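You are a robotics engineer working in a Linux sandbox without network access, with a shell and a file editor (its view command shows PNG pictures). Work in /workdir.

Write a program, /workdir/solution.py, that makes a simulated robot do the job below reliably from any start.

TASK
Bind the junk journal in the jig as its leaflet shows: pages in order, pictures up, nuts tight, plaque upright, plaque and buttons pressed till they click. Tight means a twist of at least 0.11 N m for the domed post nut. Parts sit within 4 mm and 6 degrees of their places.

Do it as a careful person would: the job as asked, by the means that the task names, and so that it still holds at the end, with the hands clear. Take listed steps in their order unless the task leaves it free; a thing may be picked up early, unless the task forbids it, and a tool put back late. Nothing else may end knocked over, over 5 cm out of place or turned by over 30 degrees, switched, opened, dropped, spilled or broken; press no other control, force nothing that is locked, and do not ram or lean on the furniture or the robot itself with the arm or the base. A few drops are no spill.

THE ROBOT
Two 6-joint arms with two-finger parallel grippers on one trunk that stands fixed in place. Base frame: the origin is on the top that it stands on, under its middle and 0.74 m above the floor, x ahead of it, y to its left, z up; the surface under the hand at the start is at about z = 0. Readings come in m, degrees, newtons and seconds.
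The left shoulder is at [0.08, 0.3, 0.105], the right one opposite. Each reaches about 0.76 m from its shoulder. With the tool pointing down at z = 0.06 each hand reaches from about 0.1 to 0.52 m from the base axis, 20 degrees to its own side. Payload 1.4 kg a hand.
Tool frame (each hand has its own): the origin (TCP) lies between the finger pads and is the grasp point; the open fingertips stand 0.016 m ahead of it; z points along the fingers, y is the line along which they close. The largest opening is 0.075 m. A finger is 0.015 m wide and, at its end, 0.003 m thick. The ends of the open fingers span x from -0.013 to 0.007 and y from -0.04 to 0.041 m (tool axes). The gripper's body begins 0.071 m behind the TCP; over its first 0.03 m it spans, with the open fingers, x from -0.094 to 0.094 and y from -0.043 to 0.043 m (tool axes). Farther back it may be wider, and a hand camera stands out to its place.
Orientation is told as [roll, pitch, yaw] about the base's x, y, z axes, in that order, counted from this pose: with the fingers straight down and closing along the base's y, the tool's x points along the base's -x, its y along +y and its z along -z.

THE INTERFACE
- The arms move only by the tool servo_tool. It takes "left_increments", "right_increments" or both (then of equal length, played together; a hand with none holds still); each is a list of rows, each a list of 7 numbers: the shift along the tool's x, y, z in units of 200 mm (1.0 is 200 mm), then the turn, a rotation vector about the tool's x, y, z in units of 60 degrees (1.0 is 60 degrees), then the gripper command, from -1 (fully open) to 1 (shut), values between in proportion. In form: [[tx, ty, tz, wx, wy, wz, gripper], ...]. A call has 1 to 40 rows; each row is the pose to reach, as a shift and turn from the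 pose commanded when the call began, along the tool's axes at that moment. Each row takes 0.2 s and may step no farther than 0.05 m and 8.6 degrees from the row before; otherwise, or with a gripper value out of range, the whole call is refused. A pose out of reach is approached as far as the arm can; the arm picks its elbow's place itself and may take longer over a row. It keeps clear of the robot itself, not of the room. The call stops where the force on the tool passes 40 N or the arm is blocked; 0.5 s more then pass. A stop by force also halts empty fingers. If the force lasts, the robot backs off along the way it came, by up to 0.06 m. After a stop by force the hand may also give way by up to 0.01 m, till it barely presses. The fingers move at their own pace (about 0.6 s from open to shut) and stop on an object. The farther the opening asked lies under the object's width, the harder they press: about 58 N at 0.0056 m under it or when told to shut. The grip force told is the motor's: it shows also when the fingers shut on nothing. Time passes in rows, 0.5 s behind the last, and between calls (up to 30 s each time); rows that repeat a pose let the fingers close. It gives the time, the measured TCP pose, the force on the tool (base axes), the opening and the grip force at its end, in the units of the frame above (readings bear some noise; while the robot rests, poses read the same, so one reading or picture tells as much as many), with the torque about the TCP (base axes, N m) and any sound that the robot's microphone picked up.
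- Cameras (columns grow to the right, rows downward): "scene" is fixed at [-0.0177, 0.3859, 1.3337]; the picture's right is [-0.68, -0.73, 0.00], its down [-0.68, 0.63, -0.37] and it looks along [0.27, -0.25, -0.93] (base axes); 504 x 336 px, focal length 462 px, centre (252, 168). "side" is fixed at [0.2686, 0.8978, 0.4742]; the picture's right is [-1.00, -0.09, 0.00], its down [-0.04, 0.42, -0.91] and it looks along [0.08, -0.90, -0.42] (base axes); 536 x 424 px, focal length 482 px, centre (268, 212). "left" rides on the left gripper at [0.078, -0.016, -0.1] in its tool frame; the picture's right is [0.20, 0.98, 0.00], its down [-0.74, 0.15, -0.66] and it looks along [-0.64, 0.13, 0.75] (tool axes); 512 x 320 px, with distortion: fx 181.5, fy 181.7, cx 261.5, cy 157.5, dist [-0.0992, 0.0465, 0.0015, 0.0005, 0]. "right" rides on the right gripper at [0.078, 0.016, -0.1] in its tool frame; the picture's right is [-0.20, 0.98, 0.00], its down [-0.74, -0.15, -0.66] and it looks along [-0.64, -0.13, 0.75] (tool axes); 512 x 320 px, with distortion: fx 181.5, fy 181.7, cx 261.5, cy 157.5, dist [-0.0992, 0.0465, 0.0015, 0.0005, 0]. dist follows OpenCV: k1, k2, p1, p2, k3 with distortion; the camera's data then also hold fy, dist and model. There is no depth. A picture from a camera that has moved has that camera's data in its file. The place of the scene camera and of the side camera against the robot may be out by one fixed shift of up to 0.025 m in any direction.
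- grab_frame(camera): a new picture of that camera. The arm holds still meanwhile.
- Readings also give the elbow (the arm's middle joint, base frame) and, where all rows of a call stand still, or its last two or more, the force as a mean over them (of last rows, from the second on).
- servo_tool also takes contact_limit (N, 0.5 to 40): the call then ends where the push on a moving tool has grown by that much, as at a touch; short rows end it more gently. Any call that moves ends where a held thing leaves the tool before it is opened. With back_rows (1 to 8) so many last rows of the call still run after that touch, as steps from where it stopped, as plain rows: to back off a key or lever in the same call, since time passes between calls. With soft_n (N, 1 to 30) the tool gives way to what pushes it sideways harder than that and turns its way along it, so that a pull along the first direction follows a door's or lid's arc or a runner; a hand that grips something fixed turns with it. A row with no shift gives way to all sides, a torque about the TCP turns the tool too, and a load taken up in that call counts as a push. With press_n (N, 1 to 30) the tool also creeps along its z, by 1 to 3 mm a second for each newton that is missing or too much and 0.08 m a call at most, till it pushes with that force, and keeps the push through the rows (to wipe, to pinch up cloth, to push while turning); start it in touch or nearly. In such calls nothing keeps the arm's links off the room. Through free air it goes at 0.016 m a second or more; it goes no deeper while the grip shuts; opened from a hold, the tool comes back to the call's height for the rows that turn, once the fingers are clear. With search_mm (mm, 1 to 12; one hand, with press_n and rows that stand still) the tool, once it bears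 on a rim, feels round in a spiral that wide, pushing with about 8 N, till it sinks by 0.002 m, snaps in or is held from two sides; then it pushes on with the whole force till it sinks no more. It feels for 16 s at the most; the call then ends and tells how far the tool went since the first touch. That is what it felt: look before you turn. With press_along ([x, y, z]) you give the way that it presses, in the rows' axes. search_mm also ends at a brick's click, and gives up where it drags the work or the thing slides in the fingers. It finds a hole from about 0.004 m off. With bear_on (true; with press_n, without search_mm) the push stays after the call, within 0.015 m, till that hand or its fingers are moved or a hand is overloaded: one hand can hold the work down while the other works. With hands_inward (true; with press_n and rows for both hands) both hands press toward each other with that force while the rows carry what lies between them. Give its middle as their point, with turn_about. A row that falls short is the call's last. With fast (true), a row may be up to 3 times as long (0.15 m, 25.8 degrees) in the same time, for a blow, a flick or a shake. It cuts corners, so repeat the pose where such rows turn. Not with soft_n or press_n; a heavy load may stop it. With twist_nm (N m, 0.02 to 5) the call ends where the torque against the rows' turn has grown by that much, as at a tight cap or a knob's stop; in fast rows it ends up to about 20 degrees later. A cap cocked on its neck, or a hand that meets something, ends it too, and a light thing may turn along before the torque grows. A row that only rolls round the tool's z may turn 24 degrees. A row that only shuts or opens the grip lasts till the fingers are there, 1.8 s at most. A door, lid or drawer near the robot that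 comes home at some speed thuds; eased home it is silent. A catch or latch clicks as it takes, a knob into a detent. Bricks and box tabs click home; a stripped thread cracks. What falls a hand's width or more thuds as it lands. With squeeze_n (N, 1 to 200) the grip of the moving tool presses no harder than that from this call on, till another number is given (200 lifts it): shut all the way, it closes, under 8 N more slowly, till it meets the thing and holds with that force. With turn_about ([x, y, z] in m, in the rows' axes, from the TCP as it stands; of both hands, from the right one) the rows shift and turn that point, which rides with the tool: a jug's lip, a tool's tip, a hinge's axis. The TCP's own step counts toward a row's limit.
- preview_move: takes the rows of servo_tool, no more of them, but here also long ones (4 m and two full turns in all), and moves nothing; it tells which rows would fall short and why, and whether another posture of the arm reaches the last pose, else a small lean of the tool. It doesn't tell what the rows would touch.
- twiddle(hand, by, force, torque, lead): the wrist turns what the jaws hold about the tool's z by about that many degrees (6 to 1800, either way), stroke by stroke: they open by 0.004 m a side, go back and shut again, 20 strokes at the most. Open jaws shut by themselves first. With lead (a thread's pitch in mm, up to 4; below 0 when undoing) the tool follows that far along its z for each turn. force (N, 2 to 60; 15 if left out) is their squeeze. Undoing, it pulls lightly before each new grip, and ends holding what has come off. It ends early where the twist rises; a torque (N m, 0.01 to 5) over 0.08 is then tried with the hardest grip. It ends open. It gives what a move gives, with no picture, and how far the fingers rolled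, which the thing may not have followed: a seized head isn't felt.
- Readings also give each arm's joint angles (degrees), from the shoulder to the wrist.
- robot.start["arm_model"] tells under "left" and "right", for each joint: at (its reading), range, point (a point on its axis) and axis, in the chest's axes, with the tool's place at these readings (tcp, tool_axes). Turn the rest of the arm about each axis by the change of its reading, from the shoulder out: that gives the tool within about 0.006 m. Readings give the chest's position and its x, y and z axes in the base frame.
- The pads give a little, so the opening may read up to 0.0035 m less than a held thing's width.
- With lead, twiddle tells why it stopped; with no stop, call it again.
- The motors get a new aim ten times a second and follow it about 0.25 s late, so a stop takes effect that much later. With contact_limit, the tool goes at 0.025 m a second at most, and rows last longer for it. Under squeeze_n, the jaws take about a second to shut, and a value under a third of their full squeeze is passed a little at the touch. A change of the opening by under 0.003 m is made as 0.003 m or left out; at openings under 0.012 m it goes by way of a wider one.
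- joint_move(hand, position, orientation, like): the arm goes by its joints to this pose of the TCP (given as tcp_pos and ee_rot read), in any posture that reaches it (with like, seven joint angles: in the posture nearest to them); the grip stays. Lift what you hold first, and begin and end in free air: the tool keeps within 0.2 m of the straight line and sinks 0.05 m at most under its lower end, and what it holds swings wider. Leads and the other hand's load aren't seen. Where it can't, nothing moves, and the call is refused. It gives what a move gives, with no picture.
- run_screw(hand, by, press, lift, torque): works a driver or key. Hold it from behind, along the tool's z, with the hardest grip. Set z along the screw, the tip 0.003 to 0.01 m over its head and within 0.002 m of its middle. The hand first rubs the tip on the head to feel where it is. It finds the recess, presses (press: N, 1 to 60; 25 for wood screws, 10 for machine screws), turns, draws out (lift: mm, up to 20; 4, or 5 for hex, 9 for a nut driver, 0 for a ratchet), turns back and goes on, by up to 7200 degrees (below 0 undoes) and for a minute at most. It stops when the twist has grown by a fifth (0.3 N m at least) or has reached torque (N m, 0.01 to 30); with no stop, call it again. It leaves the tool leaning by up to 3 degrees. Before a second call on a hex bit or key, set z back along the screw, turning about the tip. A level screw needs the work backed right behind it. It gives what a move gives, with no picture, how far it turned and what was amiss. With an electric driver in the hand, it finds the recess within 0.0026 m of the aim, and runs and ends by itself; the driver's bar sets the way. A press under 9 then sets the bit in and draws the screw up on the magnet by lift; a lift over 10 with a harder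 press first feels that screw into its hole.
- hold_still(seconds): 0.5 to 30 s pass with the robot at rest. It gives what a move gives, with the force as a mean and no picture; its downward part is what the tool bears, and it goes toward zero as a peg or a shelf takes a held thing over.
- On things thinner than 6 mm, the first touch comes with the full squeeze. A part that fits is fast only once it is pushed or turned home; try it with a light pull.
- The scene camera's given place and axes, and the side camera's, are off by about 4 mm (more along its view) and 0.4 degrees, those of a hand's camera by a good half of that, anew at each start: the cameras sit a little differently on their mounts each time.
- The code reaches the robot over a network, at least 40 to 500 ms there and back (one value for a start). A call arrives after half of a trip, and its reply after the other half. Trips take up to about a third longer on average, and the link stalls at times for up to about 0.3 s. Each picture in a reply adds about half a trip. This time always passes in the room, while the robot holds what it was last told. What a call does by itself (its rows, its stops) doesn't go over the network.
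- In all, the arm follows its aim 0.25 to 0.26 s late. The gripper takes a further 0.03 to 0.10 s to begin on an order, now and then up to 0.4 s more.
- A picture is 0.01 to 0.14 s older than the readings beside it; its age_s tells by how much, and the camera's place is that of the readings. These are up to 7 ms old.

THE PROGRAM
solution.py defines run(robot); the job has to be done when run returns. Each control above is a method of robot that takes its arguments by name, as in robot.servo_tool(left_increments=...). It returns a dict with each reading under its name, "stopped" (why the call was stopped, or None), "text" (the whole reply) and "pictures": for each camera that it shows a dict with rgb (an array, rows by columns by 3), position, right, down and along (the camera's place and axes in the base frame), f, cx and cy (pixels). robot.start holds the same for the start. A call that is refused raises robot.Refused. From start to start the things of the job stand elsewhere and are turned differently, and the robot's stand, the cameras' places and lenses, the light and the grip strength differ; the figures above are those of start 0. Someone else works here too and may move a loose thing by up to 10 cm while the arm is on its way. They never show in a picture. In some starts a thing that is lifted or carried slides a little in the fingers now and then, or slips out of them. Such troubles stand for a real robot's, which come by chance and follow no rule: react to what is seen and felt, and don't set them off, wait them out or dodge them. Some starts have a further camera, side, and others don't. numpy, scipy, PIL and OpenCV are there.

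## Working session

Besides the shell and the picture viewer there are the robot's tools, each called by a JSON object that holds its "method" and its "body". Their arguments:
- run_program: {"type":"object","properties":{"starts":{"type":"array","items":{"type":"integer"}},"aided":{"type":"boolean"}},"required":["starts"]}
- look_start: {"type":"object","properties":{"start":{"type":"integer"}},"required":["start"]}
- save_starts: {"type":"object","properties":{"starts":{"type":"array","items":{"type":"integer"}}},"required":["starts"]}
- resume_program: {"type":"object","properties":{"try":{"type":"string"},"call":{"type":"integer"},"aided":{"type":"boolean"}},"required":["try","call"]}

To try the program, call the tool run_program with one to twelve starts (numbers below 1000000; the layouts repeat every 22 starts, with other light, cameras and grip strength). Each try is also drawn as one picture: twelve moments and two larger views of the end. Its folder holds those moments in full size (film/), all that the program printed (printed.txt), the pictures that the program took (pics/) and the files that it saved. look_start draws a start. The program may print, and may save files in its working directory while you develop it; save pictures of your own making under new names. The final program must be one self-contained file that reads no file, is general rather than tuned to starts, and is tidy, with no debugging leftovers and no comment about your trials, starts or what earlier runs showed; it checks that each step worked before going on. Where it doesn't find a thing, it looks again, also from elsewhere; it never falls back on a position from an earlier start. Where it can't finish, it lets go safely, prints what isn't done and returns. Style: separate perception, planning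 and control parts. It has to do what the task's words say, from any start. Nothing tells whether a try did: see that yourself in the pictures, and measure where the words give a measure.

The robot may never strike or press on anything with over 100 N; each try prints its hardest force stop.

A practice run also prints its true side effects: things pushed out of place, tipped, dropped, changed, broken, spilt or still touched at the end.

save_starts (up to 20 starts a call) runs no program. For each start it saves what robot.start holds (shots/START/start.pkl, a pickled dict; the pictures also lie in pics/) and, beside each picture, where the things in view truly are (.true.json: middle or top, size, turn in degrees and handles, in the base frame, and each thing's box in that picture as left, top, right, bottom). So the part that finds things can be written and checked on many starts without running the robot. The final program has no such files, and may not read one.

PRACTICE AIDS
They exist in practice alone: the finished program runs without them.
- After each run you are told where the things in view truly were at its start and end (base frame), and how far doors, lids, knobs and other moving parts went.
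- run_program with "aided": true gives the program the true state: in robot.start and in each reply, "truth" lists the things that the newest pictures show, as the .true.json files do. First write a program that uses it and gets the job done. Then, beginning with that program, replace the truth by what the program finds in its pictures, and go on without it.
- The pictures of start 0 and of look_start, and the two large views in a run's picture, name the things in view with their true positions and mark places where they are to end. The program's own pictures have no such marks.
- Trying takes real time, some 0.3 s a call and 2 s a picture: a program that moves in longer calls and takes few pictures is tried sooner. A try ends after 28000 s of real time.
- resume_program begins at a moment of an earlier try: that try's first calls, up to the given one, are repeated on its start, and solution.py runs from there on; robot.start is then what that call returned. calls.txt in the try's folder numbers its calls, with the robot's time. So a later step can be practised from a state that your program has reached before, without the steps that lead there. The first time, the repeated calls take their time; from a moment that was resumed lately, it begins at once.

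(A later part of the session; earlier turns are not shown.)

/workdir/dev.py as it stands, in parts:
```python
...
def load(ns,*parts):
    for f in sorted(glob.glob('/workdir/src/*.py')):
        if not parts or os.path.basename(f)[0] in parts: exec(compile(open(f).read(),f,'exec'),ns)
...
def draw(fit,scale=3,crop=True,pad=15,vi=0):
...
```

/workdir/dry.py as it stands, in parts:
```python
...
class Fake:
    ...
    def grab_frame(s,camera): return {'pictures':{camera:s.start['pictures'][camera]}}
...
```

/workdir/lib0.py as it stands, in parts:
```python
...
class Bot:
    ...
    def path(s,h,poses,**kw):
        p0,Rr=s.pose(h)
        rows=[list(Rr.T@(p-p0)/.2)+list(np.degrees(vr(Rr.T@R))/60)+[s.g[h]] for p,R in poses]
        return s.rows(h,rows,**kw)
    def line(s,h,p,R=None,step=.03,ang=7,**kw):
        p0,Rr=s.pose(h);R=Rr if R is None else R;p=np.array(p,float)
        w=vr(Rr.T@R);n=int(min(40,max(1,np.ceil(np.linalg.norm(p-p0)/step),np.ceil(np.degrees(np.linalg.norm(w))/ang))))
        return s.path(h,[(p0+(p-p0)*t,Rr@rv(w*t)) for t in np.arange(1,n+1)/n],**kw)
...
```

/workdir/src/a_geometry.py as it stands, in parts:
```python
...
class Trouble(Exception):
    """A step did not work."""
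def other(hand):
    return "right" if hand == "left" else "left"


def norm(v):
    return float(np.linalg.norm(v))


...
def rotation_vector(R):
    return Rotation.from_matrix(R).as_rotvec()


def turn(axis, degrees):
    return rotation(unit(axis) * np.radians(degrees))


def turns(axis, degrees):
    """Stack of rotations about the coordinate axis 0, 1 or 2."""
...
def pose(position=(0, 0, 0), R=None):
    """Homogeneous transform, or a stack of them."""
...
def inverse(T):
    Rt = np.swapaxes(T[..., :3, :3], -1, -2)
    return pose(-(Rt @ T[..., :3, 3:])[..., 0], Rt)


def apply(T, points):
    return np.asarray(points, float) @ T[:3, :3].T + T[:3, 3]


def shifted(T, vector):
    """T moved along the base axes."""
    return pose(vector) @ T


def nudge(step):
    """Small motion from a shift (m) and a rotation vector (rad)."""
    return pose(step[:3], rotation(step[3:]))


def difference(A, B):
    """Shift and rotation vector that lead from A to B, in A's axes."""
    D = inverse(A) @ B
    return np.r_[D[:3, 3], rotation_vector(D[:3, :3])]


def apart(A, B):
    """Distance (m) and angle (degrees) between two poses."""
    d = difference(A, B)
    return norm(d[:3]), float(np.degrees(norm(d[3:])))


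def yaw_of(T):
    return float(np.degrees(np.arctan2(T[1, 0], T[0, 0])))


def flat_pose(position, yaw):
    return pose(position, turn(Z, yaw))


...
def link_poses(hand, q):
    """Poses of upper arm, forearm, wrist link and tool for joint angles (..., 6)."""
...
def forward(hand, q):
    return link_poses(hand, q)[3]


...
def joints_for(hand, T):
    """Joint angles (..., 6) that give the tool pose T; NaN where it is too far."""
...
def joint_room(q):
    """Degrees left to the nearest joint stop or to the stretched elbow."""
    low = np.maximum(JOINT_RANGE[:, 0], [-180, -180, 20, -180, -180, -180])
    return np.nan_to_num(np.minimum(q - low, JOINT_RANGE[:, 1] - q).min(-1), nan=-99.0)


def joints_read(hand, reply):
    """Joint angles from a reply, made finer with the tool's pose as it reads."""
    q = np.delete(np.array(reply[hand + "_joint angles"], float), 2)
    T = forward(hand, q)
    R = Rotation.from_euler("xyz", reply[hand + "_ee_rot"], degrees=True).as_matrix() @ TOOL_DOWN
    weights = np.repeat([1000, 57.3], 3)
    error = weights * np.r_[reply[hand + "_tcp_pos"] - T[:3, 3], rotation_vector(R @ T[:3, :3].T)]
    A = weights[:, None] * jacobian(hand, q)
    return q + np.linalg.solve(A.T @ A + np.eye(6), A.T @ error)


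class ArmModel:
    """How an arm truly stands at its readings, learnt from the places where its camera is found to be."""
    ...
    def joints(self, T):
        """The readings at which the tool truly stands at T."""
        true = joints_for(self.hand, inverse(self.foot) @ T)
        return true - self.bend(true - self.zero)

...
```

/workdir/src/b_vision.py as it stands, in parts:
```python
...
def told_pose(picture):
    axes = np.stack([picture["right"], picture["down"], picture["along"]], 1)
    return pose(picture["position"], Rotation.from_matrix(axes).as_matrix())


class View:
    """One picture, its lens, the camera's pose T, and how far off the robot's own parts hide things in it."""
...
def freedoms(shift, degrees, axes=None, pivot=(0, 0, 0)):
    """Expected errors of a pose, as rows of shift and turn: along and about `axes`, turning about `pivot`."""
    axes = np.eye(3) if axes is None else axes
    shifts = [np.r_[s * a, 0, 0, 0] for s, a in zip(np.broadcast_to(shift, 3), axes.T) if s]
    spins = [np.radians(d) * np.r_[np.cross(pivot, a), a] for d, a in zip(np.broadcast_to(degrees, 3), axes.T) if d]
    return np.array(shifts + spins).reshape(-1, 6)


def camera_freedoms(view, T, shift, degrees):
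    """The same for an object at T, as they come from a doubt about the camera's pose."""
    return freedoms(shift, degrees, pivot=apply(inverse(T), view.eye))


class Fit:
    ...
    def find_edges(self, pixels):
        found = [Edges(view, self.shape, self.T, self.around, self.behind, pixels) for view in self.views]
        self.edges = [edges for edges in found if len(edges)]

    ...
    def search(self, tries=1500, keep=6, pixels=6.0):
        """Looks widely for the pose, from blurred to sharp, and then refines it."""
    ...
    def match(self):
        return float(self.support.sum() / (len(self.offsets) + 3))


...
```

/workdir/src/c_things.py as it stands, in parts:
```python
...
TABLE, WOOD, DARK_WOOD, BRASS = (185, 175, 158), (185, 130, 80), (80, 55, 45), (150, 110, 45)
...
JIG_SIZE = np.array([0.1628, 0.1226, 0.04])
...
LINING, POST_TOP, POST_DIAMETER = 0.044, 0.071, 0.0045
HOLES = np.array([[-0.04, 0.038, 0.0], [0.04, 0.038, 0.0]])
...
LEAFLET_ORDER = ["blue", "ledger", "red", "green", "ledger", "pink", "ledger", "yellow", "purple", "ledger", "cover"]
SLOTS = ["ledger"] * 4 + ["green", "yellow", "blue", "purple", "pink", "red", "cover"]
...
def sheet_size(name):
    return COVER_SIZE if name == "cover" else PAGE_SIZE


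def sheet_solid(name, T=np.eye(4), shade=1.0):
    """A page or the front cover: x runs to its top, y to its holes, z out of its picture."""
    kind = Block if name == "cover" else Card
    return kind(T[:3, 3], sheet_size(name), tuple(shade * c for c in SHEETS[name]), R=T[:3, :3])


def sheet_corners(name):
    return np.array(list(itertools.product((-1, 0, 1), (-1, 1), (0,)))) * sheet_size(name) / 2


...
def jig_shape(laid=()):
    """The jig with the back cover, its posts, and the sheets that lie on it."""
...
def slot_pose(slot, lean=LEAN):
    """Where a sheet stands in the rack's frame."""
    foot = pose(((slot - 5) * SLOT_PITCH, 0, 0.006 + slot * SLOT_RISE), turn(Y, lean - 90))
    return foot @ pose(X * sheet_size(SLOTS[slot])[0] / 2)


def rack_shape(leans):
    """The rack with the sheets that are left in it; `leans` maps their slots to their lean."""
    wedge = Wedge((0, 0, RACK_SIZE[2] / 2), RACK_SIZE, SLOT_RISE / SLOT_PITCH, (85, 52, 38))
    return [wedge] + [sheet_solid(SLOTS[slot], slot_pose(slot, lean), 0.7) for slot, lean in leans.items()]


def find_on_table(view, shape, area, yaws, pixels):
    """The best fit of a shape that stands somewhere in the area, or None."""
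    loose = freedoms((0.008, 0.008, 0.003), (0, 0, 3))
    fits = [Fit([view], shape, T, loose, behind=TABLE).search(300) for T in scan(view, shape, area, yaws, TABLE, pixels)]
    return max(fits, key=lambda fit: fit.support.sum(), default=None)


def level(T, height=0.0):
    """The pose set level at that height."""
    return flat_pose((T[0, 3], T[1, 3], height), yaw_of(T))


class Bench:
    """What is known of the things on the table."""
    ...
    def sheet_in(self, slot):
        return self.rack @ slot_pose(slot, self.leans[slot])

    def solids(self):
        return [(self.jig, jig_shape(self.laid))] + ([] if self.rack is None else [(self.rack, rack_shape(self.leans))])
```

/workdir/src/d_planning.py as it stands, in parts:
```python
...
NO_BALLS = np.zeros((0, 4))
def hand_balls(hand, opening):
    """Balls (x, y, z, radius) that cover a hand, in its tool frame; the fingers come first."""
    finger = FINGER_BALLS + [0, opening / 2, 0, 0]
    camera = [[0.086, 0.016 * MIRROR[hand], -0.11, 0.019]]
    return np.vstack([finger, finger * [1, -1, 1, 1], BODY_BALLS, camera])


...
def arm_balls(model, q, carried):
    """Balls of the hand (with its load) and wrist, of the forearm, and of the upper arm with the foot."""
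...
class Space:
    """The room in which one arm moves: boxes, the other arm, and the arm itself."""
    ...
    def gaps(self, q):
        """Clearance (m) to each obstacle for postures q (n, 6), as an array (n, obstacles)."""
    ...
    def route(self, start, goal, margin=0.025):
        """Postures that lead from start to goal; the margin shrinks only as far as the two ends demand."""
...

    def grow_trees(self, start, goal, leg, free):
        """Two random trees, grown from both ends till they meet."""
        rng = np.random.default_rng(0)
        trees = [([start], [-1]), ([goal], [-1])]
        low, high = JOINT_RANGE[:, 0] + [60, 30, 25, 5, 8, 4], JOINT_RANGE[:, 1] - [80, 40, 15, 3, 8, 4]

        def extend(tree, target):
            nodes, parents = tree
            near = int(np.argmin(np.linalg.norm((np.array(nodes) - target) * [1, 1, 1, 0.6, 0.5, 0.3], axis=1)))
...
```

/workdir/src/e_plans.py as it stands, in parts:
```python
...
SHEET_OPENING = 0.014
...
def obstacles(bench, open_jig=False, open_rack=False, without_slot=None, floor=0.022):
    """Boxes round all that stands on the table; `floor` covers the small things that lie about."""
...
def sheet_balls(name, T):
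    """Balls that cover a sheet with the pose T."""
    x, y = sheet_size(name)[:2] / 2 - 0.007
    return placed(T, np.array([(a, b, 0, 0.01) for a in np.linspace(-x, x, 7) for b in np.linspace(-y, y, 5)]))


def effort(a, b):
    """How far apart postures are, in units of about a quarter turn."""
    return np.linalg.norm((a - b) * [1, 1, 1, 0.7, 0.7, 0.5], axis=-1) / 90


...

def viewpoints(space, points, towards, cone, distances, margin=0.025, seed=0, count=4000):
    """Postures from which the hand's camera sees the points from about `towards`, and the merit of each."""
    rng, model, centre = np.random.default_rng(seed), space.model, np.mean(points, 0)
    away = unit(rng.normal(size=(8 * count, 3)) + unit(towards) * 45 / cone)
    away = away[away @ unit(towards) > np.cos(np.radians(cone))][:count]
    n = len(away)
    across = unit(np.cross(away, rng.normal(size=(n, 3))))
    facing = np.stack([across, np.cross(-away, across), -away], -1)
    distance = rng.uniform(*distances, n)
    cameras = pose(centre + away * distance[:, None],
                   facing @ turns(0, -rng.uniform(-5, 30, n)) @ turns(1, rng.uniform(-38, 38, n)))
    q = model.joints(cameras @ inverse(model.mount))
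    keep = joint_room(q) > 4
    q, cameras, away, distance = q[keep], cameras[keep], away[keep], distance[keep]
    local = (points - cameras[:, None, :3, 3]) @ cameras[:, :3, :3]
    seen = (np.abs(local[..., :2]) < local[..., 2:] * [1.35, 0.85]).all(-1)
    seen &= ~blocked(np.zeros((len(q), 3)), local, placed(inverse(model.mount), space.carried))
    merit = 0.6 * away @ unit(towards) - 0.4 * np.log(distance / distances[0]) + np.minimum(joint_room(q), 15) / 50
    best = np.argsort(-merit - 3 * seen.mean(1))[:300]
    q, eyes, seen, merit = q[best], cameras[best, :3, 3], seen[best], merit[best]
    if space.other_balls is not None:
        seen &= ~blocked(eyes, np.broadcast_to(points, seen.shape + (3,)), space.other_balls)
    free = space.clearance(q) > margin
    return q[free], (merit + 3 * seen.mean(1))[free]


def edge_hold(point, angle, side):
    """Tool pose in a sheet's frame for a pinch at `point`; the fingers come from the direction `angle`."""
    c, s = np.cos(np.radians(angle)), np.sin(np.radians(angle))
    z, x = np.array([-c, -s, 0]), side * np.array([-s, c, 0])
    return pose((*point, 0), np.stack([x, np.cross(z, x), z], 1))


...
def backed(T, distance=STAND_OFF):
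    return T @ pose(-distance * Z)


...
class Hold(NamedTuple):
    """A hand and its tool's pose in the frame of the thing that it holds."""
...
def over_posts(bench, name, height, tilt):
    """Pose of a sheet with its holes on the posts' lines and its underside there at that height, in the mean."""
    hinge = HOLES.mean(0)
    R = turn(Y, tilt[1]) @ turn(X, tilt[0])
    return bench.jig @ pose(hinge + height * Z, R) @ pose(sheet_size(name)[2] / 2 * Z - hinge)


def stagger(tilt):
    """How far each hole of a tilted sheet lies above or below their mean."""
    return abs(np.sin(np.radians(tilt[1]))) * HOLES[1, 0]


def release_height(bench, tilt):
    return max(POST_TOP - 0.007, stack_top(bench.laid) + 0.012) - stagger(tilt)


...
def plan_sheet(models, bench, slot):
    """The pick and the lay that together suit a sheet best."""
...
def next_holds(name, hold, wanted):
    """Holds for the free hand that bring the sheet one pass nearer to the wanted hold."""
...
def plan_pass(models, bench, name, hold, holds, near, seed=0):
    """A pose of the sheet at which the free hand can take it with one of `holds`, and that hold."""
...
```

```bash
cd /workdir; cat > src/f_control.py <<'EOF'
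# =============================================================================
# Control
# =============================================================================

FRICTION_LEAD = np.array([0.2, 0.33, 0.45, 0.4, 0.42, 0.4])
PARKED = np.array([0.0, -20.0, 100.0, 65.0, 90.0, 0.0])
MOST_ROWS = 40


class Arm:
    """One arm. Its commands lead the wanted readings by what friction and sag hold back."""

    def __init__(self, rig, hand):
        self.rig, self.hand, self.width, self.load = rig, hand, MAX_OPENING, NO_BALLS
        self.read(rig.robot.start)
        self.model = ArmModel(hand, inverse(forward(hand, self.q)) @ told_pose(rig.robot.start["pictures"][hand]))
        self.sag, self.lead = np.zeros(6), FRICTION_LEAD.copy()
        self.lose_command()

    def read(self, reply):
        self.reply, self.q, self.opening = reply, joints_read(self.hand, reply), reply[self.hand + "_opening"]

    @property
    def tool(self):
        return self.model.tool(self.q)

    @property
    def carried(self):
        return np.vstack([hand_balls(self.hand, self.opening), self.load])

    def balls(self, with_load=True):
        return np.vstack(arm_balls(self.model, self.q, self.carried if with_load else hand_balls(self.hand, self.opening)))

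    def lose_command(self):
        """After a stop the commanded pose is known only roughly."""
        self.goal, self.heading, self.command, self.in_step = self.q, np.zeros(6), forward(self.hand, self.q), False

    def get_in_step(self):
        """Makes the pose as it reads the commanded one; for free air only."""
        if not self.in_step:
            self.lose_command()
            self.rig.call("joint_move", hand=self.hand, position=list(self.reply[self.hand + "_tcp_pos"]),
                          orientation=list(self.reply[self.hand + "_ee_rot"]))
            self.in_step = True

    def aim(self, q):
        self.heading = np.clip(self.heading + (q - self.goal) / 0.15, -1, 1)
        self.goal = q
        return forward(self.hand, q + self.sag + self.lead * self.heading)

    def send(self, aims, **options):
        """Plays commanded poses and returns why the call stopped, if it did."""
        steps = [difference(self.command, T) for T in aims]
        rows = [[*(d[:3] / 0.2).tolist(), *(np.degrees(d[3:]) / 60).tolist(), 1 - 2 * self.width / MAX_OPENING] for d in steps]
        self.command = aims[-1]
        reply = self.rig.call("servo_tool", **{self.hand + "_increments": rows}, **options)
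        if reply["stopped"]:
            self.lose_command()
        return reply["stopped"]

    def follow(self, postures, free=True):
        """Goes through the postures, one a row, and learns from the error that is left."""
        for n in range(0, len(postures), MOST_ROWS):
            stopped = self.send([self.aim(q) for q in postures[n:n + MOST_ROWS]])
            if stopped:
                raise Trouble(f"the {self.hand} arm was stopped: {stopped}")
        note("move", self.hand[0], len(postures), "q", self.q.round(0), "err", (self.goal - self.q).round(2), "hd", self.heading.round(1))  #DBG
        if free:
            error = np.clip(self.goal - self.q, -0.5, 0.5)
            self.sag += 0.3 * error
            self.lead = np.clip(self.lead + 0.15 * error * self.heading, 0.05, 0.9)

    def glide(self, T, step=0.008, free=True):
        """Moves the tool along a straight line."""
        postures = straight_way(self.model, self.goal, T, step)
        if joint_room(postures).min() < 0:
            raise Trouble(f"the {self.hand} arm can't go straight there")
        self.follow(postures, free)

    def grip(self, width, **options):
        self.width = float(width)
        self.send([self.command] * 2, **options)

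    def look(self):
        picture = self.rig.picture(self.hand)
        self.q = joints_for(self.hand, told_pose(picture) @ inverse(self.model.told_mount))
        return View(picture, self.tool @ self.model.mount, self.rig.balls())


class Rig:
    """The robot with both of its arms."""

    def __init__(self, robot):
        self.robot = robot
        self.arms = {hand: Arm(self, hand) for hand in HANDS}
        self.models = {hand: arm.model for hand, arm in self.arms.items()}

    def call(self, name, **arguments):
        try:
            reply = getattr(self.robot, name)(**arguments)
        except self.robot.Refused as refusal:
            for arm in self.arms.values():
                arm.lose_command()
            raise Trouble(f"{name} was refused: {refusal}") from refusal
        for arm in self.arms.values():
            arm.read(reply)
        return reply

    def picture(self, camera):
        return self.robot.grab_frame(camera=camera)["pictures"][camera]

    def balls(self):
        return np.vstack([arm.balls(with_load=False) for arm in self.arms.values()])

    def scene(self, picture=None):
        picture = picture or self.picture("scene")
        return View(picture, told_pose(picture), self.balls())

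    def space(self, arm, boxes):
        return Space(arm.model, arm.carried, boxes, self.arms[other(arm.hand)].balls())

    def travel(self, arm, q, boxes, make_way=True):
        """Takes an arm to a posture round all obstacles; the other arm is parked if it is in the way."""
        if not joint_room(q) > 0:
            raise Trouble(f"the place is out of the {arm.hand} arm's reach")
        arm.get_in_step()
        space = self.space(arm, boxes)
        try:
            if make_way and space.gaps(q[None])[0, -1] < 0.03:
                raise Trouble("the other arm is in the way")
            way = space.route(arm.goal, q)
        except Trouble:
            if not make_way:
                raise
            self.travel(self.arms[other(arm.hand)], PARKED, boxes, make_way=False)
            return self.travel(arm, q, boxes, make_way=False)
        arm.follow(space.paced(way))
EOF
python - <<'EOF'
import re
p='/workdir/src/d_planning.py';s=open(p).read()
s=s.replace('''    def grow_trees(self''','''    def paced(self, way):
        """One posture for each row along the way; the rows are short where things are near."""
        q = np.vstack([way[0]] + [np.linspace(a, b, int(np.abs(b - a).max()) + 2)[1:] for a, b in zip(way, way[1:])])
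        tools = self.model.tool(q)
        steps = inverse(tools[:-1]) @ tools[1:]
        shift, angle = np.linalg.norm(steps[:, :3, 3], axis=1), np.linalg.norm(rotation_vector(steps[:, :3, :3]), axis=1)
        longest = np.clip(0.6 * ndimage.minimum_filter1d(self.gaps(q[1:]).min(1), 7), 0.009, 0.045)
        cost = np.max([(shift + 0.08 * angle) / longest, shift / 0.035, np.degrees(angle) / 6,
                       np.abs(np.diff(q, axis=0)).max(1) / 9], axis=0)
        total = np.r_[0, np.cumsum(cost + 1e-9)]
        marks = np.r_[np.linspace(0, total[-1], int(total[-1]) + 2)[1:-1], total[-1] - min(0.2, total[-1] / 4), total[-1]]
        return np.stack([np.interp(marks, total, column) for column in q.T], 1)

    def grow_trees(self''')
s+='''

def straight_way(model, start, T, step):
    """Postures that take the tool straight from where it is at `start` to T."""
    origin = model.tool(start)
    d = difference(origin, T)
    count = int(max(norm(d[:3]) / step, norm(d[3:]) / min(8 * step, 0.1))) + 1
    return model.joints(np.array([origin @ nudge(d * n / count) for n in range(1, count + 1)]))
'''
open(p,'w').write(s)
p='/workdir/src/c_things.py';s=open(p).read()
s+='''

def locate_jig(view, bench, shift=0.003, degrees=0.7):
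    """Fits the jig, given the doubt about the camera's pose."""
    loose = camera_freedoms(view, bench.jig, shift, degrees)
    fit = Fit([view], jig_shape(bench.laid), bench.jig, loose, bench.solids()[1:], TABLE)
    return fit.search(3000 if shift > 0.005 else 700)


def locate_rack(view, bench, shift=0.002):
    """Fits the rack, given the doubt about its place."""
    loose = np.vstack([freedoms((shift, shift, 0), (0, 0, 250 * shift)), camera_freedoms(view, bench.rack, 0.002, 0.5)])
    return Fit([view], rack_shape(bench.leans), bench.rack, loose, bench.solids()[:1], TABLE).search(1000)


def locate_in_rack(view, bench, rack, slot):
    """Fits one sheet, which may lean either way in its slot, given the rack's pose as this view shows it."""
    name, rest = SLOTS[slot], {k: lean for k, lean in bench.leans.items() if k != slot}
    loose = freedoms((0.0005, 0.0015, 0.001), (0, 4, 0), pivot=-X * sheet_size(name)[0] / 2)
    return Fit([view], [sheet_solid(name, shade=0.7)], rack @ slot_pose(slot, bench.leans[slot]), loose,
               [(rack, rack_shape(rest))]).search(500)


def locate_held(view, name, guess, pinch, slip=1.0, around=()):
    """Fits a sheet that is held at the point `pinch` of its own frame; `slip` scales the doubt about its pose."""
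    loose = slip * freedoms(0.003, (1.5, 1.5, 2.5), pivot=pinch)
    return Fit([view], [sheet_solid(name)], guess, loose, around).search(1500 if slip >= 1 else 500)
'''
open(p,'w').write(s)
p='/workdir/src/e_plans.py';s=open(p).read()
s=s.replace('''def edge_hold(point''','''def best_viewpoint(space, near, points, towards, cone, distances, shun=(), seed=0):
    """A good posture to look from, near the posture `near` and unlike those in `shun`."""
    q, merit = viewpoints(space, points, towards, cone, distances, seed=seed)
    if not len(q):
        raise Trouble(f"the {space.model.hand} hand finds no place to look from")
    merit = merit - 0.3 * effort(q, near)
    if len(shun):
        merit += 2 * np.minimum(effort(q[:, None], np.array(shun)).min(1), 0.6)
    return q[np.argmax(merit)]


def jig_points(bench):
    corners = np.array(list(itertools.product((-0.5, 0, 0.5), (-0.5, 0.5), (1,)))) * JIG_SIZE
    return apply(bench.jig, np.vstack([corners, HOLES + POST_TOP * Z]))


def edge_hold(point''')
open(p,'w').write(s)
EOF
cat > src/g_task.py <<'EOF'
# =============================================================================
# The job: getting to know the bench
# =============================================================================


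class Workplace:
    """The robot at the bench: finds the jig and the rack, and learns from the jig how the arms truly stand."""

    def __init__(self, robot):
        self.rig = Rig(robot)
        self.arms, self.bench = self.rig.arms, None

    def travel(self, arm, q, make_way=True, **boxes):
        self.rig.travel(arm, q, obstacles(self.bench, **boxes), make_way)

    def look_from(self, arm, points, towards, cone, distances, shun=(), seed=0):
        space = self.rig.space(arm, obstacles(self.bench))
        self.travel(arm, best_viewpoint(space, arm.q, points, towards, cone, distances, shun, seed), make_way=False)
        return arm.look()

    def survey(self):
        view = self.rig.scene(self.rig.robot.start["pictures"]["scene"])
        jig = find_on_table(view, jig_shape(), ((0.15, 0.45), (-0.36, 0.24)), [0], 3)
        self.bench = Bench(flat_pose((*jig.T[:2, 3], 0), 0))
        x, y = jig.T[:2, 3]
        rack = find_on_table(view, rack_shape(self.bench.leans), ((x - 0.1, x + 0.19), (y - 0.3, y - 0.16)), range(-30, 31, 6), 6)
        self.bench.rack = level(rack.T)
        note("scene jig", jig.T[:3, 3], jig.match, "rack", rack.T[:3, 3], yaw_of(rack.T), rack.match)  #DBG
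        for arm in self.arms.values():
            self.travel(arm, PARKED, make_way=False)
        for arm in self.arms.values():
            self.calibrate(arm)
            self.travel(arm, PARKED)

    def calibrate(self, arm):
        visited = []
        for n, bearing in enumerate((0, 180, 240, 300, 0, 60, 120)):
            towards = Z + min(n, 0.7) * turn(Z, bearing) @ X
            view = self.look_from(arm, jig_points(self.bench), towards, 35, (0.24, 0.3) if n < 2 else (0.15, 0.25), visited, n)
            visited.append(arm.q)
            known = len(arm.model.sightings)
            fit = locate_jig(view, self.bench, *((0.015, 3) if known == 0 else (0.006, 2) if known < 4 else (0.003, 1)))
            show(fit, "cal", arm.hand)  #DBG
            if fit.match > 0.35:
                if not any(model.sightings for model in self.rig.models.values()):
                    shift = (fit.T - self.bench.jig)[:3, 3] * [1, 1, 0]
                    self.bench.jig, self.bench.rack = shifted(self.bench.jig, shift), shifted(self.bench.rack, shift)
                self.learn(arm, view, fit)

    def learn(self, arm, view, fit):
        """Corrects the view and the arm's model by a fit of the jig."""
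        view.T = self.bench.jig @ inverse(fit.T) @ view.T
        arm.model.learn(arm.q, view.T, self.bench.jig)
        note("learnt", arm.hand, "left over", np.round(apart(view.T, arm.tool @ arm.model.mount), 4), "zero", arm.model.zero.round(1), "seat", (arm.model.mount - arm.model.told_mount)[:3, 3].round(4))  #DBG


# =============================================================================
# The job: pages and cover
# =============================================================================


class Sheet:
    """Brings one sheet from the rack onto the posts."""

    def __init__(self, place, name):
        self.place, self.bench, self.arms, self.name = place, place.bench, place.arms, name
        self.slot = min(slot for slot in self.bench.leans if SLOTS[slot] == name)
        self.hold = None

    def taken(self, hold):
        self.hold = hold
        self.arms[hold.hand].load = sheet_balls(self.name, inverse(hold.T))

    def bind(self):
        self.look_at_rack()
        (hold, way_out), (wanted, tilt) = plan_sheet(self.place.rig.models, self.bench, self.slot)
        self.pick(hold, way_out)
        while hold.hand != wanted.hand or not np.allclose(hold.T, wanted.T):
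            hold = self.pass_on(next_holds(self.name, hold, wanted))
        self.lay(tilt)

    def look_at_rack(self):
        if self.bench.laid:
            return
        arm = self.arms["right"]
        points = apply(self.bench.rack, [(x, y, z) for x in (-0.13, 0.13) for y in (-0.05, 0.05) for z in (0.04, 0.16)])
        view = self.place.look_from(arm, points, self.bench.rack[:3, 1] + 1.5 * Z, 35, (0.22, 0.3))
        fit = locate_rack(view, self.bench, 0.008)
        show(fit, "rack")  #DBG
        self.bench.rack = level(fit.T)

    def pick(self, hold, way_out):
        arm, bench = self.arms[hold.hand], self.bench
        arm.grip(SHEET_OPENING)
        self.place.travel(arm, arm.model.joints(backed(bench.sheet_in(self.slot) @ hold.T)), open_rack=True)
        view = arm.look()
        rack = locate_rack(view, bench)
        show(rack, "rack")  #DBG
        fit = locate_in_rack(view, bench, rack.T, self.slot)
        show(fit, "slot", self.slot)  #DBG
        bench.rack, sheet = level(rack.T), fit.T
        arm.glide(backed(sheet @ hold.T, 0.03))
        arm.glide(sheet @ hold.T, 0.005)
        show_view(arm.look(), "pinch")  #DBG
        arm.grip(0)
        self.taken(Hold(arm.hand, inverse(sheet) @ arm.tool))
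        arm.glide(sheet @ way_out[0] @ hold.T, 0.005, free=False)
        del bench.leans[self.slot]
        arm.glide(sheet @ way_out[1] @ hold.T, 0.012)
        show_view(arm.look(), "out")  #DBG

    def pass_on(self, holds):
        giver, taker = self.arms[self.hold.hand], self.arms[other(self.hold.hand)]
        near = {hand: arm.q for hand, arm in self.arms.items()}
        sheet, hold = plan_pass(self.place.rig.models, self.bench, self.name, self.hold, holds, near)
        self.place.travel(giver, giver.model.joints(sheet @ self.hold.T))
        taker.grip(0.02)
        sheet = giver.tool @ inverse(self.hold.T)
        ready = taker.model.joints(backed(sheet @ hold.T))
        space = self.place.rig.space(taker, obstacles(self.bench))
        eye = (taker.model.tool(ready) @ taker.model.mount)[:3, 3] - sheet[:3, 3]
        q = best_viewpoint(space, ready, apply(sheet, sheet_corners(self.name)), eye, 70, (0.16, 0.24), facing=sheet[:3, 2])
        self.place.travel(taker, q, make_way=False)
        fit = locate_held(taker.look(), self.name, sheet, self.hold.T[:3, 3])
        show(fit, "held")  #DBG
        sheet = fit.T
        self.taken(Hold(giver.hand, inverse(sheet) @ giver.tool))
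        self.place.travel(taker, taker.model.joints(backed(sheet @ hold.T)), make_way=False)
        taker.glide(sheet @ hold.T, 0.006)
        show_view(taker.look(), "pinch")  #DBG
        taker.grip(0)
        giver.grip(0.02)
        giver.load = NO_BALLS
        self.taken(Hold(taker.hand, inverse(sheet) @ taker.tool))
        giver.glide(backed(giver.tool, 0.045), 0.008)
        return hold

    def lay(self, tilt):
        layer, watcher = self.arms[self.hold.hand], self.arms[other(self.hold.hand)]
        bench = self.bench

        def at(height):
            return over_posts(bench, self.name, height, tilt) @ self.hold.T

        high, hover = POST_TOP + 0.03, POST_TOP + 0.004 + stagger(tilt)
        there = np.vstack([np.vstack(arm_balls(layer.model, layer.model.joints(T), hand_balls(layer.hand, 0.02))) for T in (at(high), at(hover))])
        space = Space(watcher.model, watcher.carried, obstacles(bench), there)
        points = np.vstack([jig_points(bench), apply(at(hover) @ inverse(self.hold.T), sheet_corners(self.name))])
        self.place.travel(watcher, best_viewpoint(space, watcher.q, points, Z - 0.25 * Y, 45, (0.16, 0.24)))
        view = watcher.look()
        jig = locate_jig(view, bench)
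        show(jig, "jig")  #DBG
        self.place.learn(watcher, view, jig)
        drift = view.T @ inverse(watcher.tool @ watcher.model.mount)

        def measure(slip):
            view = watcher.look()
            view.T = drift @ view.T
            fit = locate_held(view, self.name, layer.tool @ inverse(self.hold.T), self.hold.T[:3, 3], slip)
            show(fit, "over", "holes", (apply(inverse(bench.jig) @ fit.T, HOLES) - HOLES).ravel() * 1000)  #DBG
            self.taken(Hold(layer.hand, inverse(fit.T) @ layer.tool))
            return np.linalg.norm((apply(inverse(bench.jig) @ fit.T, HOLES) - HOLES)[:, :2], axis=1).max()

        self.place.travel(layer, layer.model.joints(at(high)), make_way=False, open_jig=True)
        measure(1.0)
        for _ in range(6):
            layer.glide(at(hover + 0.008), 0.005)
            layer.glide(at(hover), 0.002)
            if measure(0.4) < 0.0008:
                break
        layer.glide(at(release_height(bench, tilt)), 0.0015, free=False)
        measure(0.4)
        layer.grip(0.01)
        layer.load = NO_BALLS
        layer.glide(backed(layer.tool, 0.03), 0.005)
        show_view(watcher.look(), "laid")  #DBG
        layer.glide(shifted(layer.tool, 0.03 * Z))
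        bench.laid.append(self.name)


def run(robot):
    place = Workplace(robot)
    place.survey()
    for name in LEAFLET_ORDER[:DEV.get("sheets", 11)]:
        Sheet(place, name).bind()
EOF
python - <<'EOF'
p='/workdir/src/e_plans.py';s=open(p).read()
s=s.replace('''def viewpoints(space, points, towards, cone, distances, margin=0.025, seed=0, count=4000):
    """Postures from which the hand's camera sees the points from about `towards`, and the merit of each."""''','''def viewpoints(space, points, towards, cone, distances, seed=0, facing=None, margin=0.025, count=6000):
    """Postures from which the hand's camera sees the points from about `towards`, and the merit of each.

    With `facing`, the normal of a sheet, views that are square on to either of its faces count as better.
    """''')
s=s.replace('''    facing = np.stack([across, np.cross(-away, across), -away], -1)
''','''    axes = np.stack([across, np.cross(-away, across), -away], -1)
''').replace("                   facing @ turns(0","                   axes @ turns(0")
s=s.replace('''    best = np.argsort(-merit - 3 * seen.mean(1))[:300]
''','''    if facing is not None:
        merit += 3 * np.minimum(np.abs(away @ facing), 0.65)
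    best = np.argsort(-merit - 3 * seen.mean(1))[:400]
''')
s=s.replace("shun=(), seed=0):","shun=(), seed=0, facing=None):").replace("distances, seed=seed)","distances, seed, facing)")
open(p,'w').write(s)
EOF
cat >> dev.py <<'EOF'

class Dbg:
    """debug hooks: log file, drawn fits, call counting"""
    def __init__(s,ns,robot=None):
        s.ns=ns;s.n=0;s.t0=time.process_time();s.f=open('log.txt','a');s.robot=robot;os.makedirs('f',exist_ok=True)
        ns.update(note=s.note,show=s.show,show_view=s.show_view)
    def note(s,*a):
        r=s.robot
        print(f'[{getattr(r,"calls",0)} {getattr(r,"t",0):.0f}s c{time.process_time()-s.t0:.0f}]',*[f'{x:.3f}' if isinstance(x,float) else (np.round(x,4) if isinstance(x,np.ndarray) else x) for x in a],file=s.f,flush=True)
    def show(s,fit,tag,*a):
        import cv2
        s.n+=1;d=s.ns['difference'](fit.guess,fit.T)
        s.note(f'#{s.n} {tag} match {fit.match:.2f}/{len(fit.offsets)} d',(d[:3]*1e3).round(1),np.degrees(d[3:]).round(1),*[x.round(1) if isinstance(x,np.ndarray) else x for x in a])
        cv2.imwrite(f'f/{s.n:03d}_{tag}.jpg',draw(fit,2,False),[1,88])
        if s.ns['DEV'].get('keep',1):
            g=dict(fit.__dict__);g['views']=[s.slim(v) for v in fit.views];g['edges']=[];g['shape']=s.dump(fit.shape);g['around']=[(T,s.dump(x)) for T,x in fit.around]
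            pickle.dump(g,open(f'f/{s.n:03d}.pkl','wb'))
    def dump(s,shape): return [(type(x).__name__,x.__dict__) for x in shape]
    def slim(s,v):
        d=dict(v.__dict__);d['rgb']=v.rgb.astype(np.uint8);d.pop('tones');d['robot_depth']=v.robot_depth.astype(np.float16);return d
    def show_view(s,v,tag,*a):
        import cv2
        s.n+=1;s.note(f'#{s.n} {tag}',*a);cv2.imwrite(f'f/{s.n:03d}_{tag}.jpg',v.rgb[...,::-1],[1,92])
        if s.ns['DEV'].get('keep',1): pickle.dump(dict(views=[s.slim(v)]),open(f'f/{s.n:03d}.pkl','wb'))
def unview(ns,d):
    import cv2
    v=ns['View'].__new__(ns['View']);v.__dict__.update(d);v.rgb=v.rgb.astype(np.float32);v.tones=ns['tones'](cv2.GaussianBlur(v.rgb,(0,0),.6));v.robot_depth=v.robot_depth.astype(float);return v
def unfit(ns,path):
    g=pickle.load(open(path,'rb'));vs=[unview(ns,d) for d in g['views']]
    if 'shape' not in g: return vs[0]
    def sh(L):
        o=[]
        for n,d in L: x=ns[n].__new__(ns[n]);x.__dict__.update(d);o.append(x)
        return o
    f=ns['Fit'](vs,sh(g['shape']),g['guess'],g['loose'],[(T,sh(x)) for T,x in g['around']],g['behind']);f.x=g['x'];return f
class Count:
    """counts calls and logs the replies' remarks"""
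    def __init__(s,robot): s.r=robot;s.start=robot.start;s.Refused=robot.Refused;s.calls=0;s.t=0;s.f=open('replies.txt','a');s.last=robot.start
    def __getattr__(s,n):
        def f(**k):
            r=getattr(s.r,n)(**k);s.calls+=1;s.t=r.get('time_s',s.t);s.last=r
            if n!='grab_frame':
                h=k.get('hand') or ('left' if 'left_increments' in k else 'right')
                odd=[l for l in r['text'].splitlines() if not re.match(r'(left|right|chest|time)[_ ][a-z_ ]+:',l)]
                print(s.calls,n,h,{a:(len(b) if a.endswith('ments') else b) for a,b in k.items()},'t',s.t,'stop',r['stopped'],'p',r[h+'_tcp_pos'],'F',r[h+'_wrist_force'],'M',r[h+'_wrist_torque'],'o',r[h+'_opening'],r[h+'_gripper_force'],odd,file=s.f,flush=True)
            return r
        return f
def harness(ns,robot,main):
    import traceback
    robot=Count(robot);d=Dbg(ns,robot)
    try: main(robot)
    except Exception:
        t=traceback.format_exc();d.note(t);print(t[-500:])
    print('calls',robot.calls,'t',robot.t,'cpu',round(time.process_time()-d.t0))
EOF
cat > solution.py <<'EOF'
import os;os.environ['OPENBLAS_NUM_THREADS']='1'
import sys;sys.path.insert(0,'/workdir')
import dev
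DEV={'sheets':2}
dev.load(globals());cv2.setNumThreads(1)
main=run
def run(robot): dev.harness(globals(),robot,main)
EOF
python - <<'EOF'
import dev;dev.load(globals())
for h in HANDS: print(forward(h,PARKED)[:3,3],[T[:3,3] for T in link_poses(h,PARKED)])
EOF
```

```text
[0.3223 0.3    0.2327] [array([0.08 , 0.3  , 0.105]), array([-0.0103,  0.3   ,  0.3531]), array([0.2206, 0.3   , 0.4547]), array([0.3223, 0.3   , 0.2327])]
[ 0.3223 -0.3     0.2327] [array([ 0.08 , -0.3  ,  0.105]), array([-0.0103, -0.3   ,  0.3531]), array([ 0.2206, -0.3   ,  0.4547]), array([ 0.3223, -0.3   ,  0.2327])]
```

```bash
cd /workdir; cat > dry.py <<'EOF'
"""fake robot: ideal arms, blank pictures, every fit returns its guess. usage: dry.py START"""
import sys,os,pickle,numpy as np
n=int(sys.argv[1]);d=f'/tmp/dry_start{n}';os.system(f'rm -rf {d}');os.makedirs(d);os.chdir(d)
ns={};exec(open('/workdir/solution.py').read(),ns);globals().update({k:v for k,v in ns.items() if k[0]!='_'})
class Fake:
    class Refused(Exception):pass
    def __init__(s):
        s.start=pickle.load(open(f'/workdir/shots/{n}/start.pkl','rb'));s.T={h:forward(h,joints_read(h,s.start)) for h in HANDS};s.o={h:.075 for h in HANDS};s.t=0
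        s.M={h:inverse(s.T[h])@told_pose(s.start['pictures'][h]) for h in HANDS}
    def reply(s):
        r={'stopped':None,'text':'','time_s':round(s.t,1)}
        for h in HANDS:
            T=s.T[h];q=joints_for(h,T)
            r.update({h+'_tcp_pos':T[:3,3].round(4),h+'_ee_rot':Rotation.from_matrix(T[:3,:3]@TOOL_DOWN).as_euler('xyz',degrees=True),h+'_joint angles':np.insert(q,2,0),h+'_opening':s.o[h],h+'_wrist_force':[0,0,0],h+'_mean force':[0,0,0],h+'_wrist_torque':[0,0,0],h+'_gripper_force':0})
        return r
    def servo_tool(s,**k):
        for h in HANDS:
            R=k.get(h+'_increments')
            if R:
                assert len(R)<=40;T0=s.T[h]
                for r in R:
                    T=T0@nudge(np.r_[np.array(r[:3])*.2,np.radians(np.array(r[3:6])*60)]);a=apart(s.T[h],T);assert a[0]<.05 and a[1]<8.6,a;s.T[h]=T;assert joint_room(joints_for(h,T))>-1,joints_for(h,T)
                s.o[h]=.075*(1-R[-1][6])/2;s.t+=.2*len(R)+.5
        return s.reply()
    def joint_move(s,**k): return s.reply()
    def hold_still(s,**k): return s.reply()
    def twiddle(s,**k): return s.reply()
    def grab_frame(s,camera):
        p=dict(s.start['pictures'][camera])
        if camera in HANDS:
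            C=s.T[camera]@s.M[camera];p.update(position=C[:3,3],right=C[:3,0],down=C[:3,1],along=C[:3,2])
        return {'pictures':{camera:p},'time_s':s.t}
F=ns['Fit'];S=F.search
def search(s,*a,**k):
    if s.views[0].f[0]>300: return S(s,*a,**k)
    s.find_edges(3);m=sum(len(e) for e in s.edges);s.likeness=np.ones(m);s.offsets=np.zeros(m);return s
F.search=search
ns['run'](Fake())
EOF
time python dry.py 0; grep -v move /tmp/dry_start0/log.txt | cut -c1-150 | tail -30
```

```text
calls 117 t 205.8 cpu 9
[32 61s c5] learnt right left over [0. 0.] zero [-0. -0. -0.  0. -0. -0.] seat [-0. -0.  0.]
[34 63s c5] #14 cal match 0.99/497 d [0. 0. 0.] [0. 0. 0.] right
[34 63s c5] learnt right left over [0. 0.] zero [-0. -0. -0.  0. -0. -0.] seat [-0. -0.  0.]
[37 72s c5] #15 rack match 1.00/608 d [0. 0. 0.] [0. 0. 0.]
[41 81s c5] #16 rack match 1.00/646 d [0. 0. 0.] [0. 0. 0.]
[41 81s c5] #17 slot match 0.97/92 d [0. 0. 0.] [0. 0. 0.] 6
[44 84s c6] #18 pinch
[48 89s c6] #19 out
[52 97s c6] #20 held match 0.98/122 d [0. 0. 0.] [0. 0. 0.]
[55 102s c6] #21 pinch
[63 118s c7] #22 held match 0.97/106 d [0. 0. 0.] [0. 0. 0.]
[66 124s c7] #23 pinch
[72 135s c7] #24 jig match 0.99/453 d [0. 0. 0.] [0. 0. 0.]
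[72 135s c7] learnt right left over [0. 0.] zero [-0. -0. -0.  0. -0. -0.] seat [-0. -0.  0.]
[74 140s c7] #25 over match 0.98/128 d [0. 0. 0.] [0. 0. 0.] holes [ -0.3   0.  101.4  -0.3   0.  101.2]
[77 143s c7] #26 over match 0.98/129 d [0. 0. 0.] [0. 0. 0.] holes [-0.2 -0.1 75.5 -0.2 -0.1 75.5]
[79 145s c7] #27 over match 0.98/127 d [0. 0. 0.] [0. 0. 0.] holes [-0.1 -0.1 64.5 -0.1 -0.1 64.5]
[82 148s c7] #28 laid
[86 155s c8] #29 rack match 0.99/497 d [0. 0. 0.] [0. 0. 0.]
[86 155s c8] #30 slot match 0.96/81 d [0. 0. 0.] [0. 0. 0.] 0
[89 157s c8] #31 pinch
[93 163s c8] #32 out
[97 173s c8] #33 held match 0.98/138 d [0. 0. 0.] [0. 0. 0.]
[100 181s c9] #34 pinch
[106 193s c9] #35 jig match 0.99/388 d [0. 0. 0.] [0. 0. 0.]
[106 193s c9] learnt right left over [0. 0.] zero [-0. -0. -0.  0. -0. -0.] seat [-0. -0.  0.]
[108 197s c9] #36 over match 0.98/135 d [0. 0. 0.] [0. 0. 0.] holes [ -0.3  -0.  101.4  -0.3  -0.1 101.3]
[111 200s c9] #37 over match 0.98/124 d [0. 0. 0.] [0. 0. 0.] holes [-0.2 -0.1 75.5 -0.2 -0.2 75.4]
[113 202s c9] #38 over match 0.98/120 d [0. 0. 0.] [0. 0. 0.] holes [-0.1 -0.1 64.5 -0.1 -0.1 64.4]
[116 205s c9] #39 laid[ WARN:0@4.089] global loadsave.cpp:1063 imwrite_ Unsupported depth image for selected encoder is fallbacked to CV_8U.

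real	0m6.759s
user	0m9.591s
sys	0m0.420s
```

{"method": "run_program", "body": {"starts": [0,7]}}

```text
start 0: the program ran to its end; ended at 265 s after 132 calls; force stops 0; side effects: none; picture: runs/010_start0/film.png
truly, at the start (base frame, m): blue card page middle [0.396, -0.116, 0.098], turned -90.0 degrees; ledger page middle [0.243, -0.117, 0.074], turned -90.0 degrees; red card page middle [0.472, -0.116, 0.11], turned -90.0 degrees; green card page middle [0.345, -0.116, 0.09], turned -90.0 degrees; ledger page middle [0.268, -0.117, 0.078], turned -90.0 degrees; pink card page middle [0.447, -0.116, 0.106], turned -90.0 degrees; ledger page middle [0.294, -0.117, 0.082], turned -90.0 degrees; yellow card page middle [0.37, -0.116, 0.094], turned -90.0 degrees; purple card page middle [0.421, -0.116, 0.102], turned -90.0 degrees; ledger page middle [0.319, -0.117, 0.086], turned -90.0 degrees; front cover middle [0.496, -0.115, 0.117], turned -90.0 degrees; spine strip middle [0.41, 0.375, 0.018], turned -90.0 degrees; brass washer middle [0.45, 0.295, 0.018], turned 90.0 degrees; brass washer middle [0.405, 0.295, 0.018], turned 90.0 degrees; domed post nut middle [0.438, 0.44, 0.009], turned 126.0 degrees; snap button middle [0.284, 0.063, 0.004], turned -160.0 degrees
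truly, at the end (base frame, m): blue card page middle [0.312, 0.135, 0.059], turned -90.0 degrees; ledger page middle [0.305, 0.137, 0.06], turned -88.0 degrees; red card page middle [0.472, -0.116, 0.11], turned -90.0 degrees; green card page middle [0.345, -0.116, 0.09], turned -90.0 degrees; ledger page middle [0.268, -0.117, 0.078], turned -90.0 degrees; pink card page middle [0.447, -0.116, 0.106], turned -90.0 degrees; ledger page middle [0.294, -0.117, 0.082], turned -90.0 degrees; yellow card page middle [0.37, -0.116, 0.094], turned -90.0 degrees; purple card page middle [0.421, -0.116, 0.102], turned -90.0 degrees; ledger page middle [0.319, -0.116, 0.086], turned -90.0 degrees; front cover middle [0.497, -0.116, 0.117], turned -90.0 degrees; spine strip middle [0.41, 0.375, 0.018], turned -90.0 degrees; brass washer middle [0.45, 0.295, 0.018], turned 90.0 degrees; brass washer middle [0.405, 0.295, 0.018], turned 90.0 degrees; domed post nut middle [0.438, 0.44, 0.009], turned 126.0 degrees; snap button middle [0.284, 0.063, 0.004], turned -160.0 degrees
[ WARN:0@67.778] global loadsave.cpp:1063 imwrite_ Unsupported depth image for selected encoder is fallbacked to CV_8U.
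calls 132 t 265.0 cpu 13

start 7: the program ran to its end; ended at 22 s after 8 calls; force stops 0; side effects: none; picture: runs/010_start7/film.png
truly, at the start (base frame, m): blue card page middle [0.343, -0.487, 0.098], turned -80.0 degrees; ledger page middle [0.192, -0.514, 0.074], turned -80.0 degrees; red card page middle [0.419, -0.474, 0.11], turned -80.0 degrees; green card page middle [0.293, -0.496, 0.09], turned -80.0 degrees; ledger page middle [0.218, -0.509, 0.078], turned -80.0 degrees; pink card page middle [0.393, -0.478, 0.106], turned -80.0 degrees; ledger page middle [0.243, -0.505, 0.082], turned -80.0 degrees; yellow card page middle [0.318, -0.492, 0.094], turned -80.0 degrees; purple card page middle [0.368, -0.483, 0.102], turned -80.0 degrees; ledger page middle [0.268, -0.5, 0.086], turned -80.0 degrees; front cover middle [0.443, -0.47, 0.117], turned -80.0 degrees; spine strip middle [0.397, -0.051, 0.018], turned -96.0 degrees; brass washer middle [0.429, -0.135, 0.018], turned 84.0 degrees; brass washer middle [0.384, -0.13, 0.018], turned 84.0 degrees; domed post nut middle [0.464, -0.345, 0.009], turned -11.0 degrees; snap button middle [0.177, -0.286, 0.004], turned -16.0 degrees
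truly, at the end (base frame, m): blue card page middle [0.343, -0.487, 0.098], turned -80.0 degrees; ledger page middle [0.192, -0.514, 0.074], turned -80.0 degrees; red card page middle [0.419, -0.474, 0.11], turned -80.0 degrees; green card page middle [0.293, -0.496, 0.09], turned -80.0 degrees; ledger page middle [0.218, -0.509, 0.078], turned -80.0 degrees; pink card page middle [0.393, -0.478, 0.106], turned -80.0 degrees; ledger page middle [0.243, -0.505, 0.082], turned -80.0 degrees; yellow card page middle [0.318, -0.492, 0.094], turned -80.0 degrees; purple card page middle [0.368, -0.483, 0.102], turned -80.0 degrees; ledger page middle [0.268, -0.5, 0.086], turned -80.0 degrees; front cover middle [0.443, -0.47, 0.117], turned -80.0 degrees; spine strip middle [0.397, -0.051, 0.018], turned -96.0 degrees; brass washer middle [0.429, -0.135, 0.018], turned 84.0 degrees; brass washer middle [0.384, -0.13, 0.018], turned 84.0 degrees; domed post nut middle [0.464, -0.345, 0.009], turned -11.0 degrees; snap button middle [0.177, -0.286, 0.004], turned -16.0 degrees
< 2 else (0.15, 0.25), visited, n)
  File "/workdir/src/g_task.py", line 18, in look_from
    self.travel(arm, best_viewpoint(space, arm.q, points, towards, cone, distances, shun, seed), make_way=False)
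                     ~~~~~~~~~~~~~~^^^^^^^^^^^^^^^^^^^^^^^^^^^^^^^^^^^^^^^^^^^^^^^^^^^^^^^^^^^^
  File "/workdir/src/e_plans.py", line 89, in best_viewpoint
    raise Trouble(f"the {space.model.hand} hand finds no place to look from")
<run_path>.Trouble: the left hand finds no place to look from

calls 8 t 21.5 cpu 3
```

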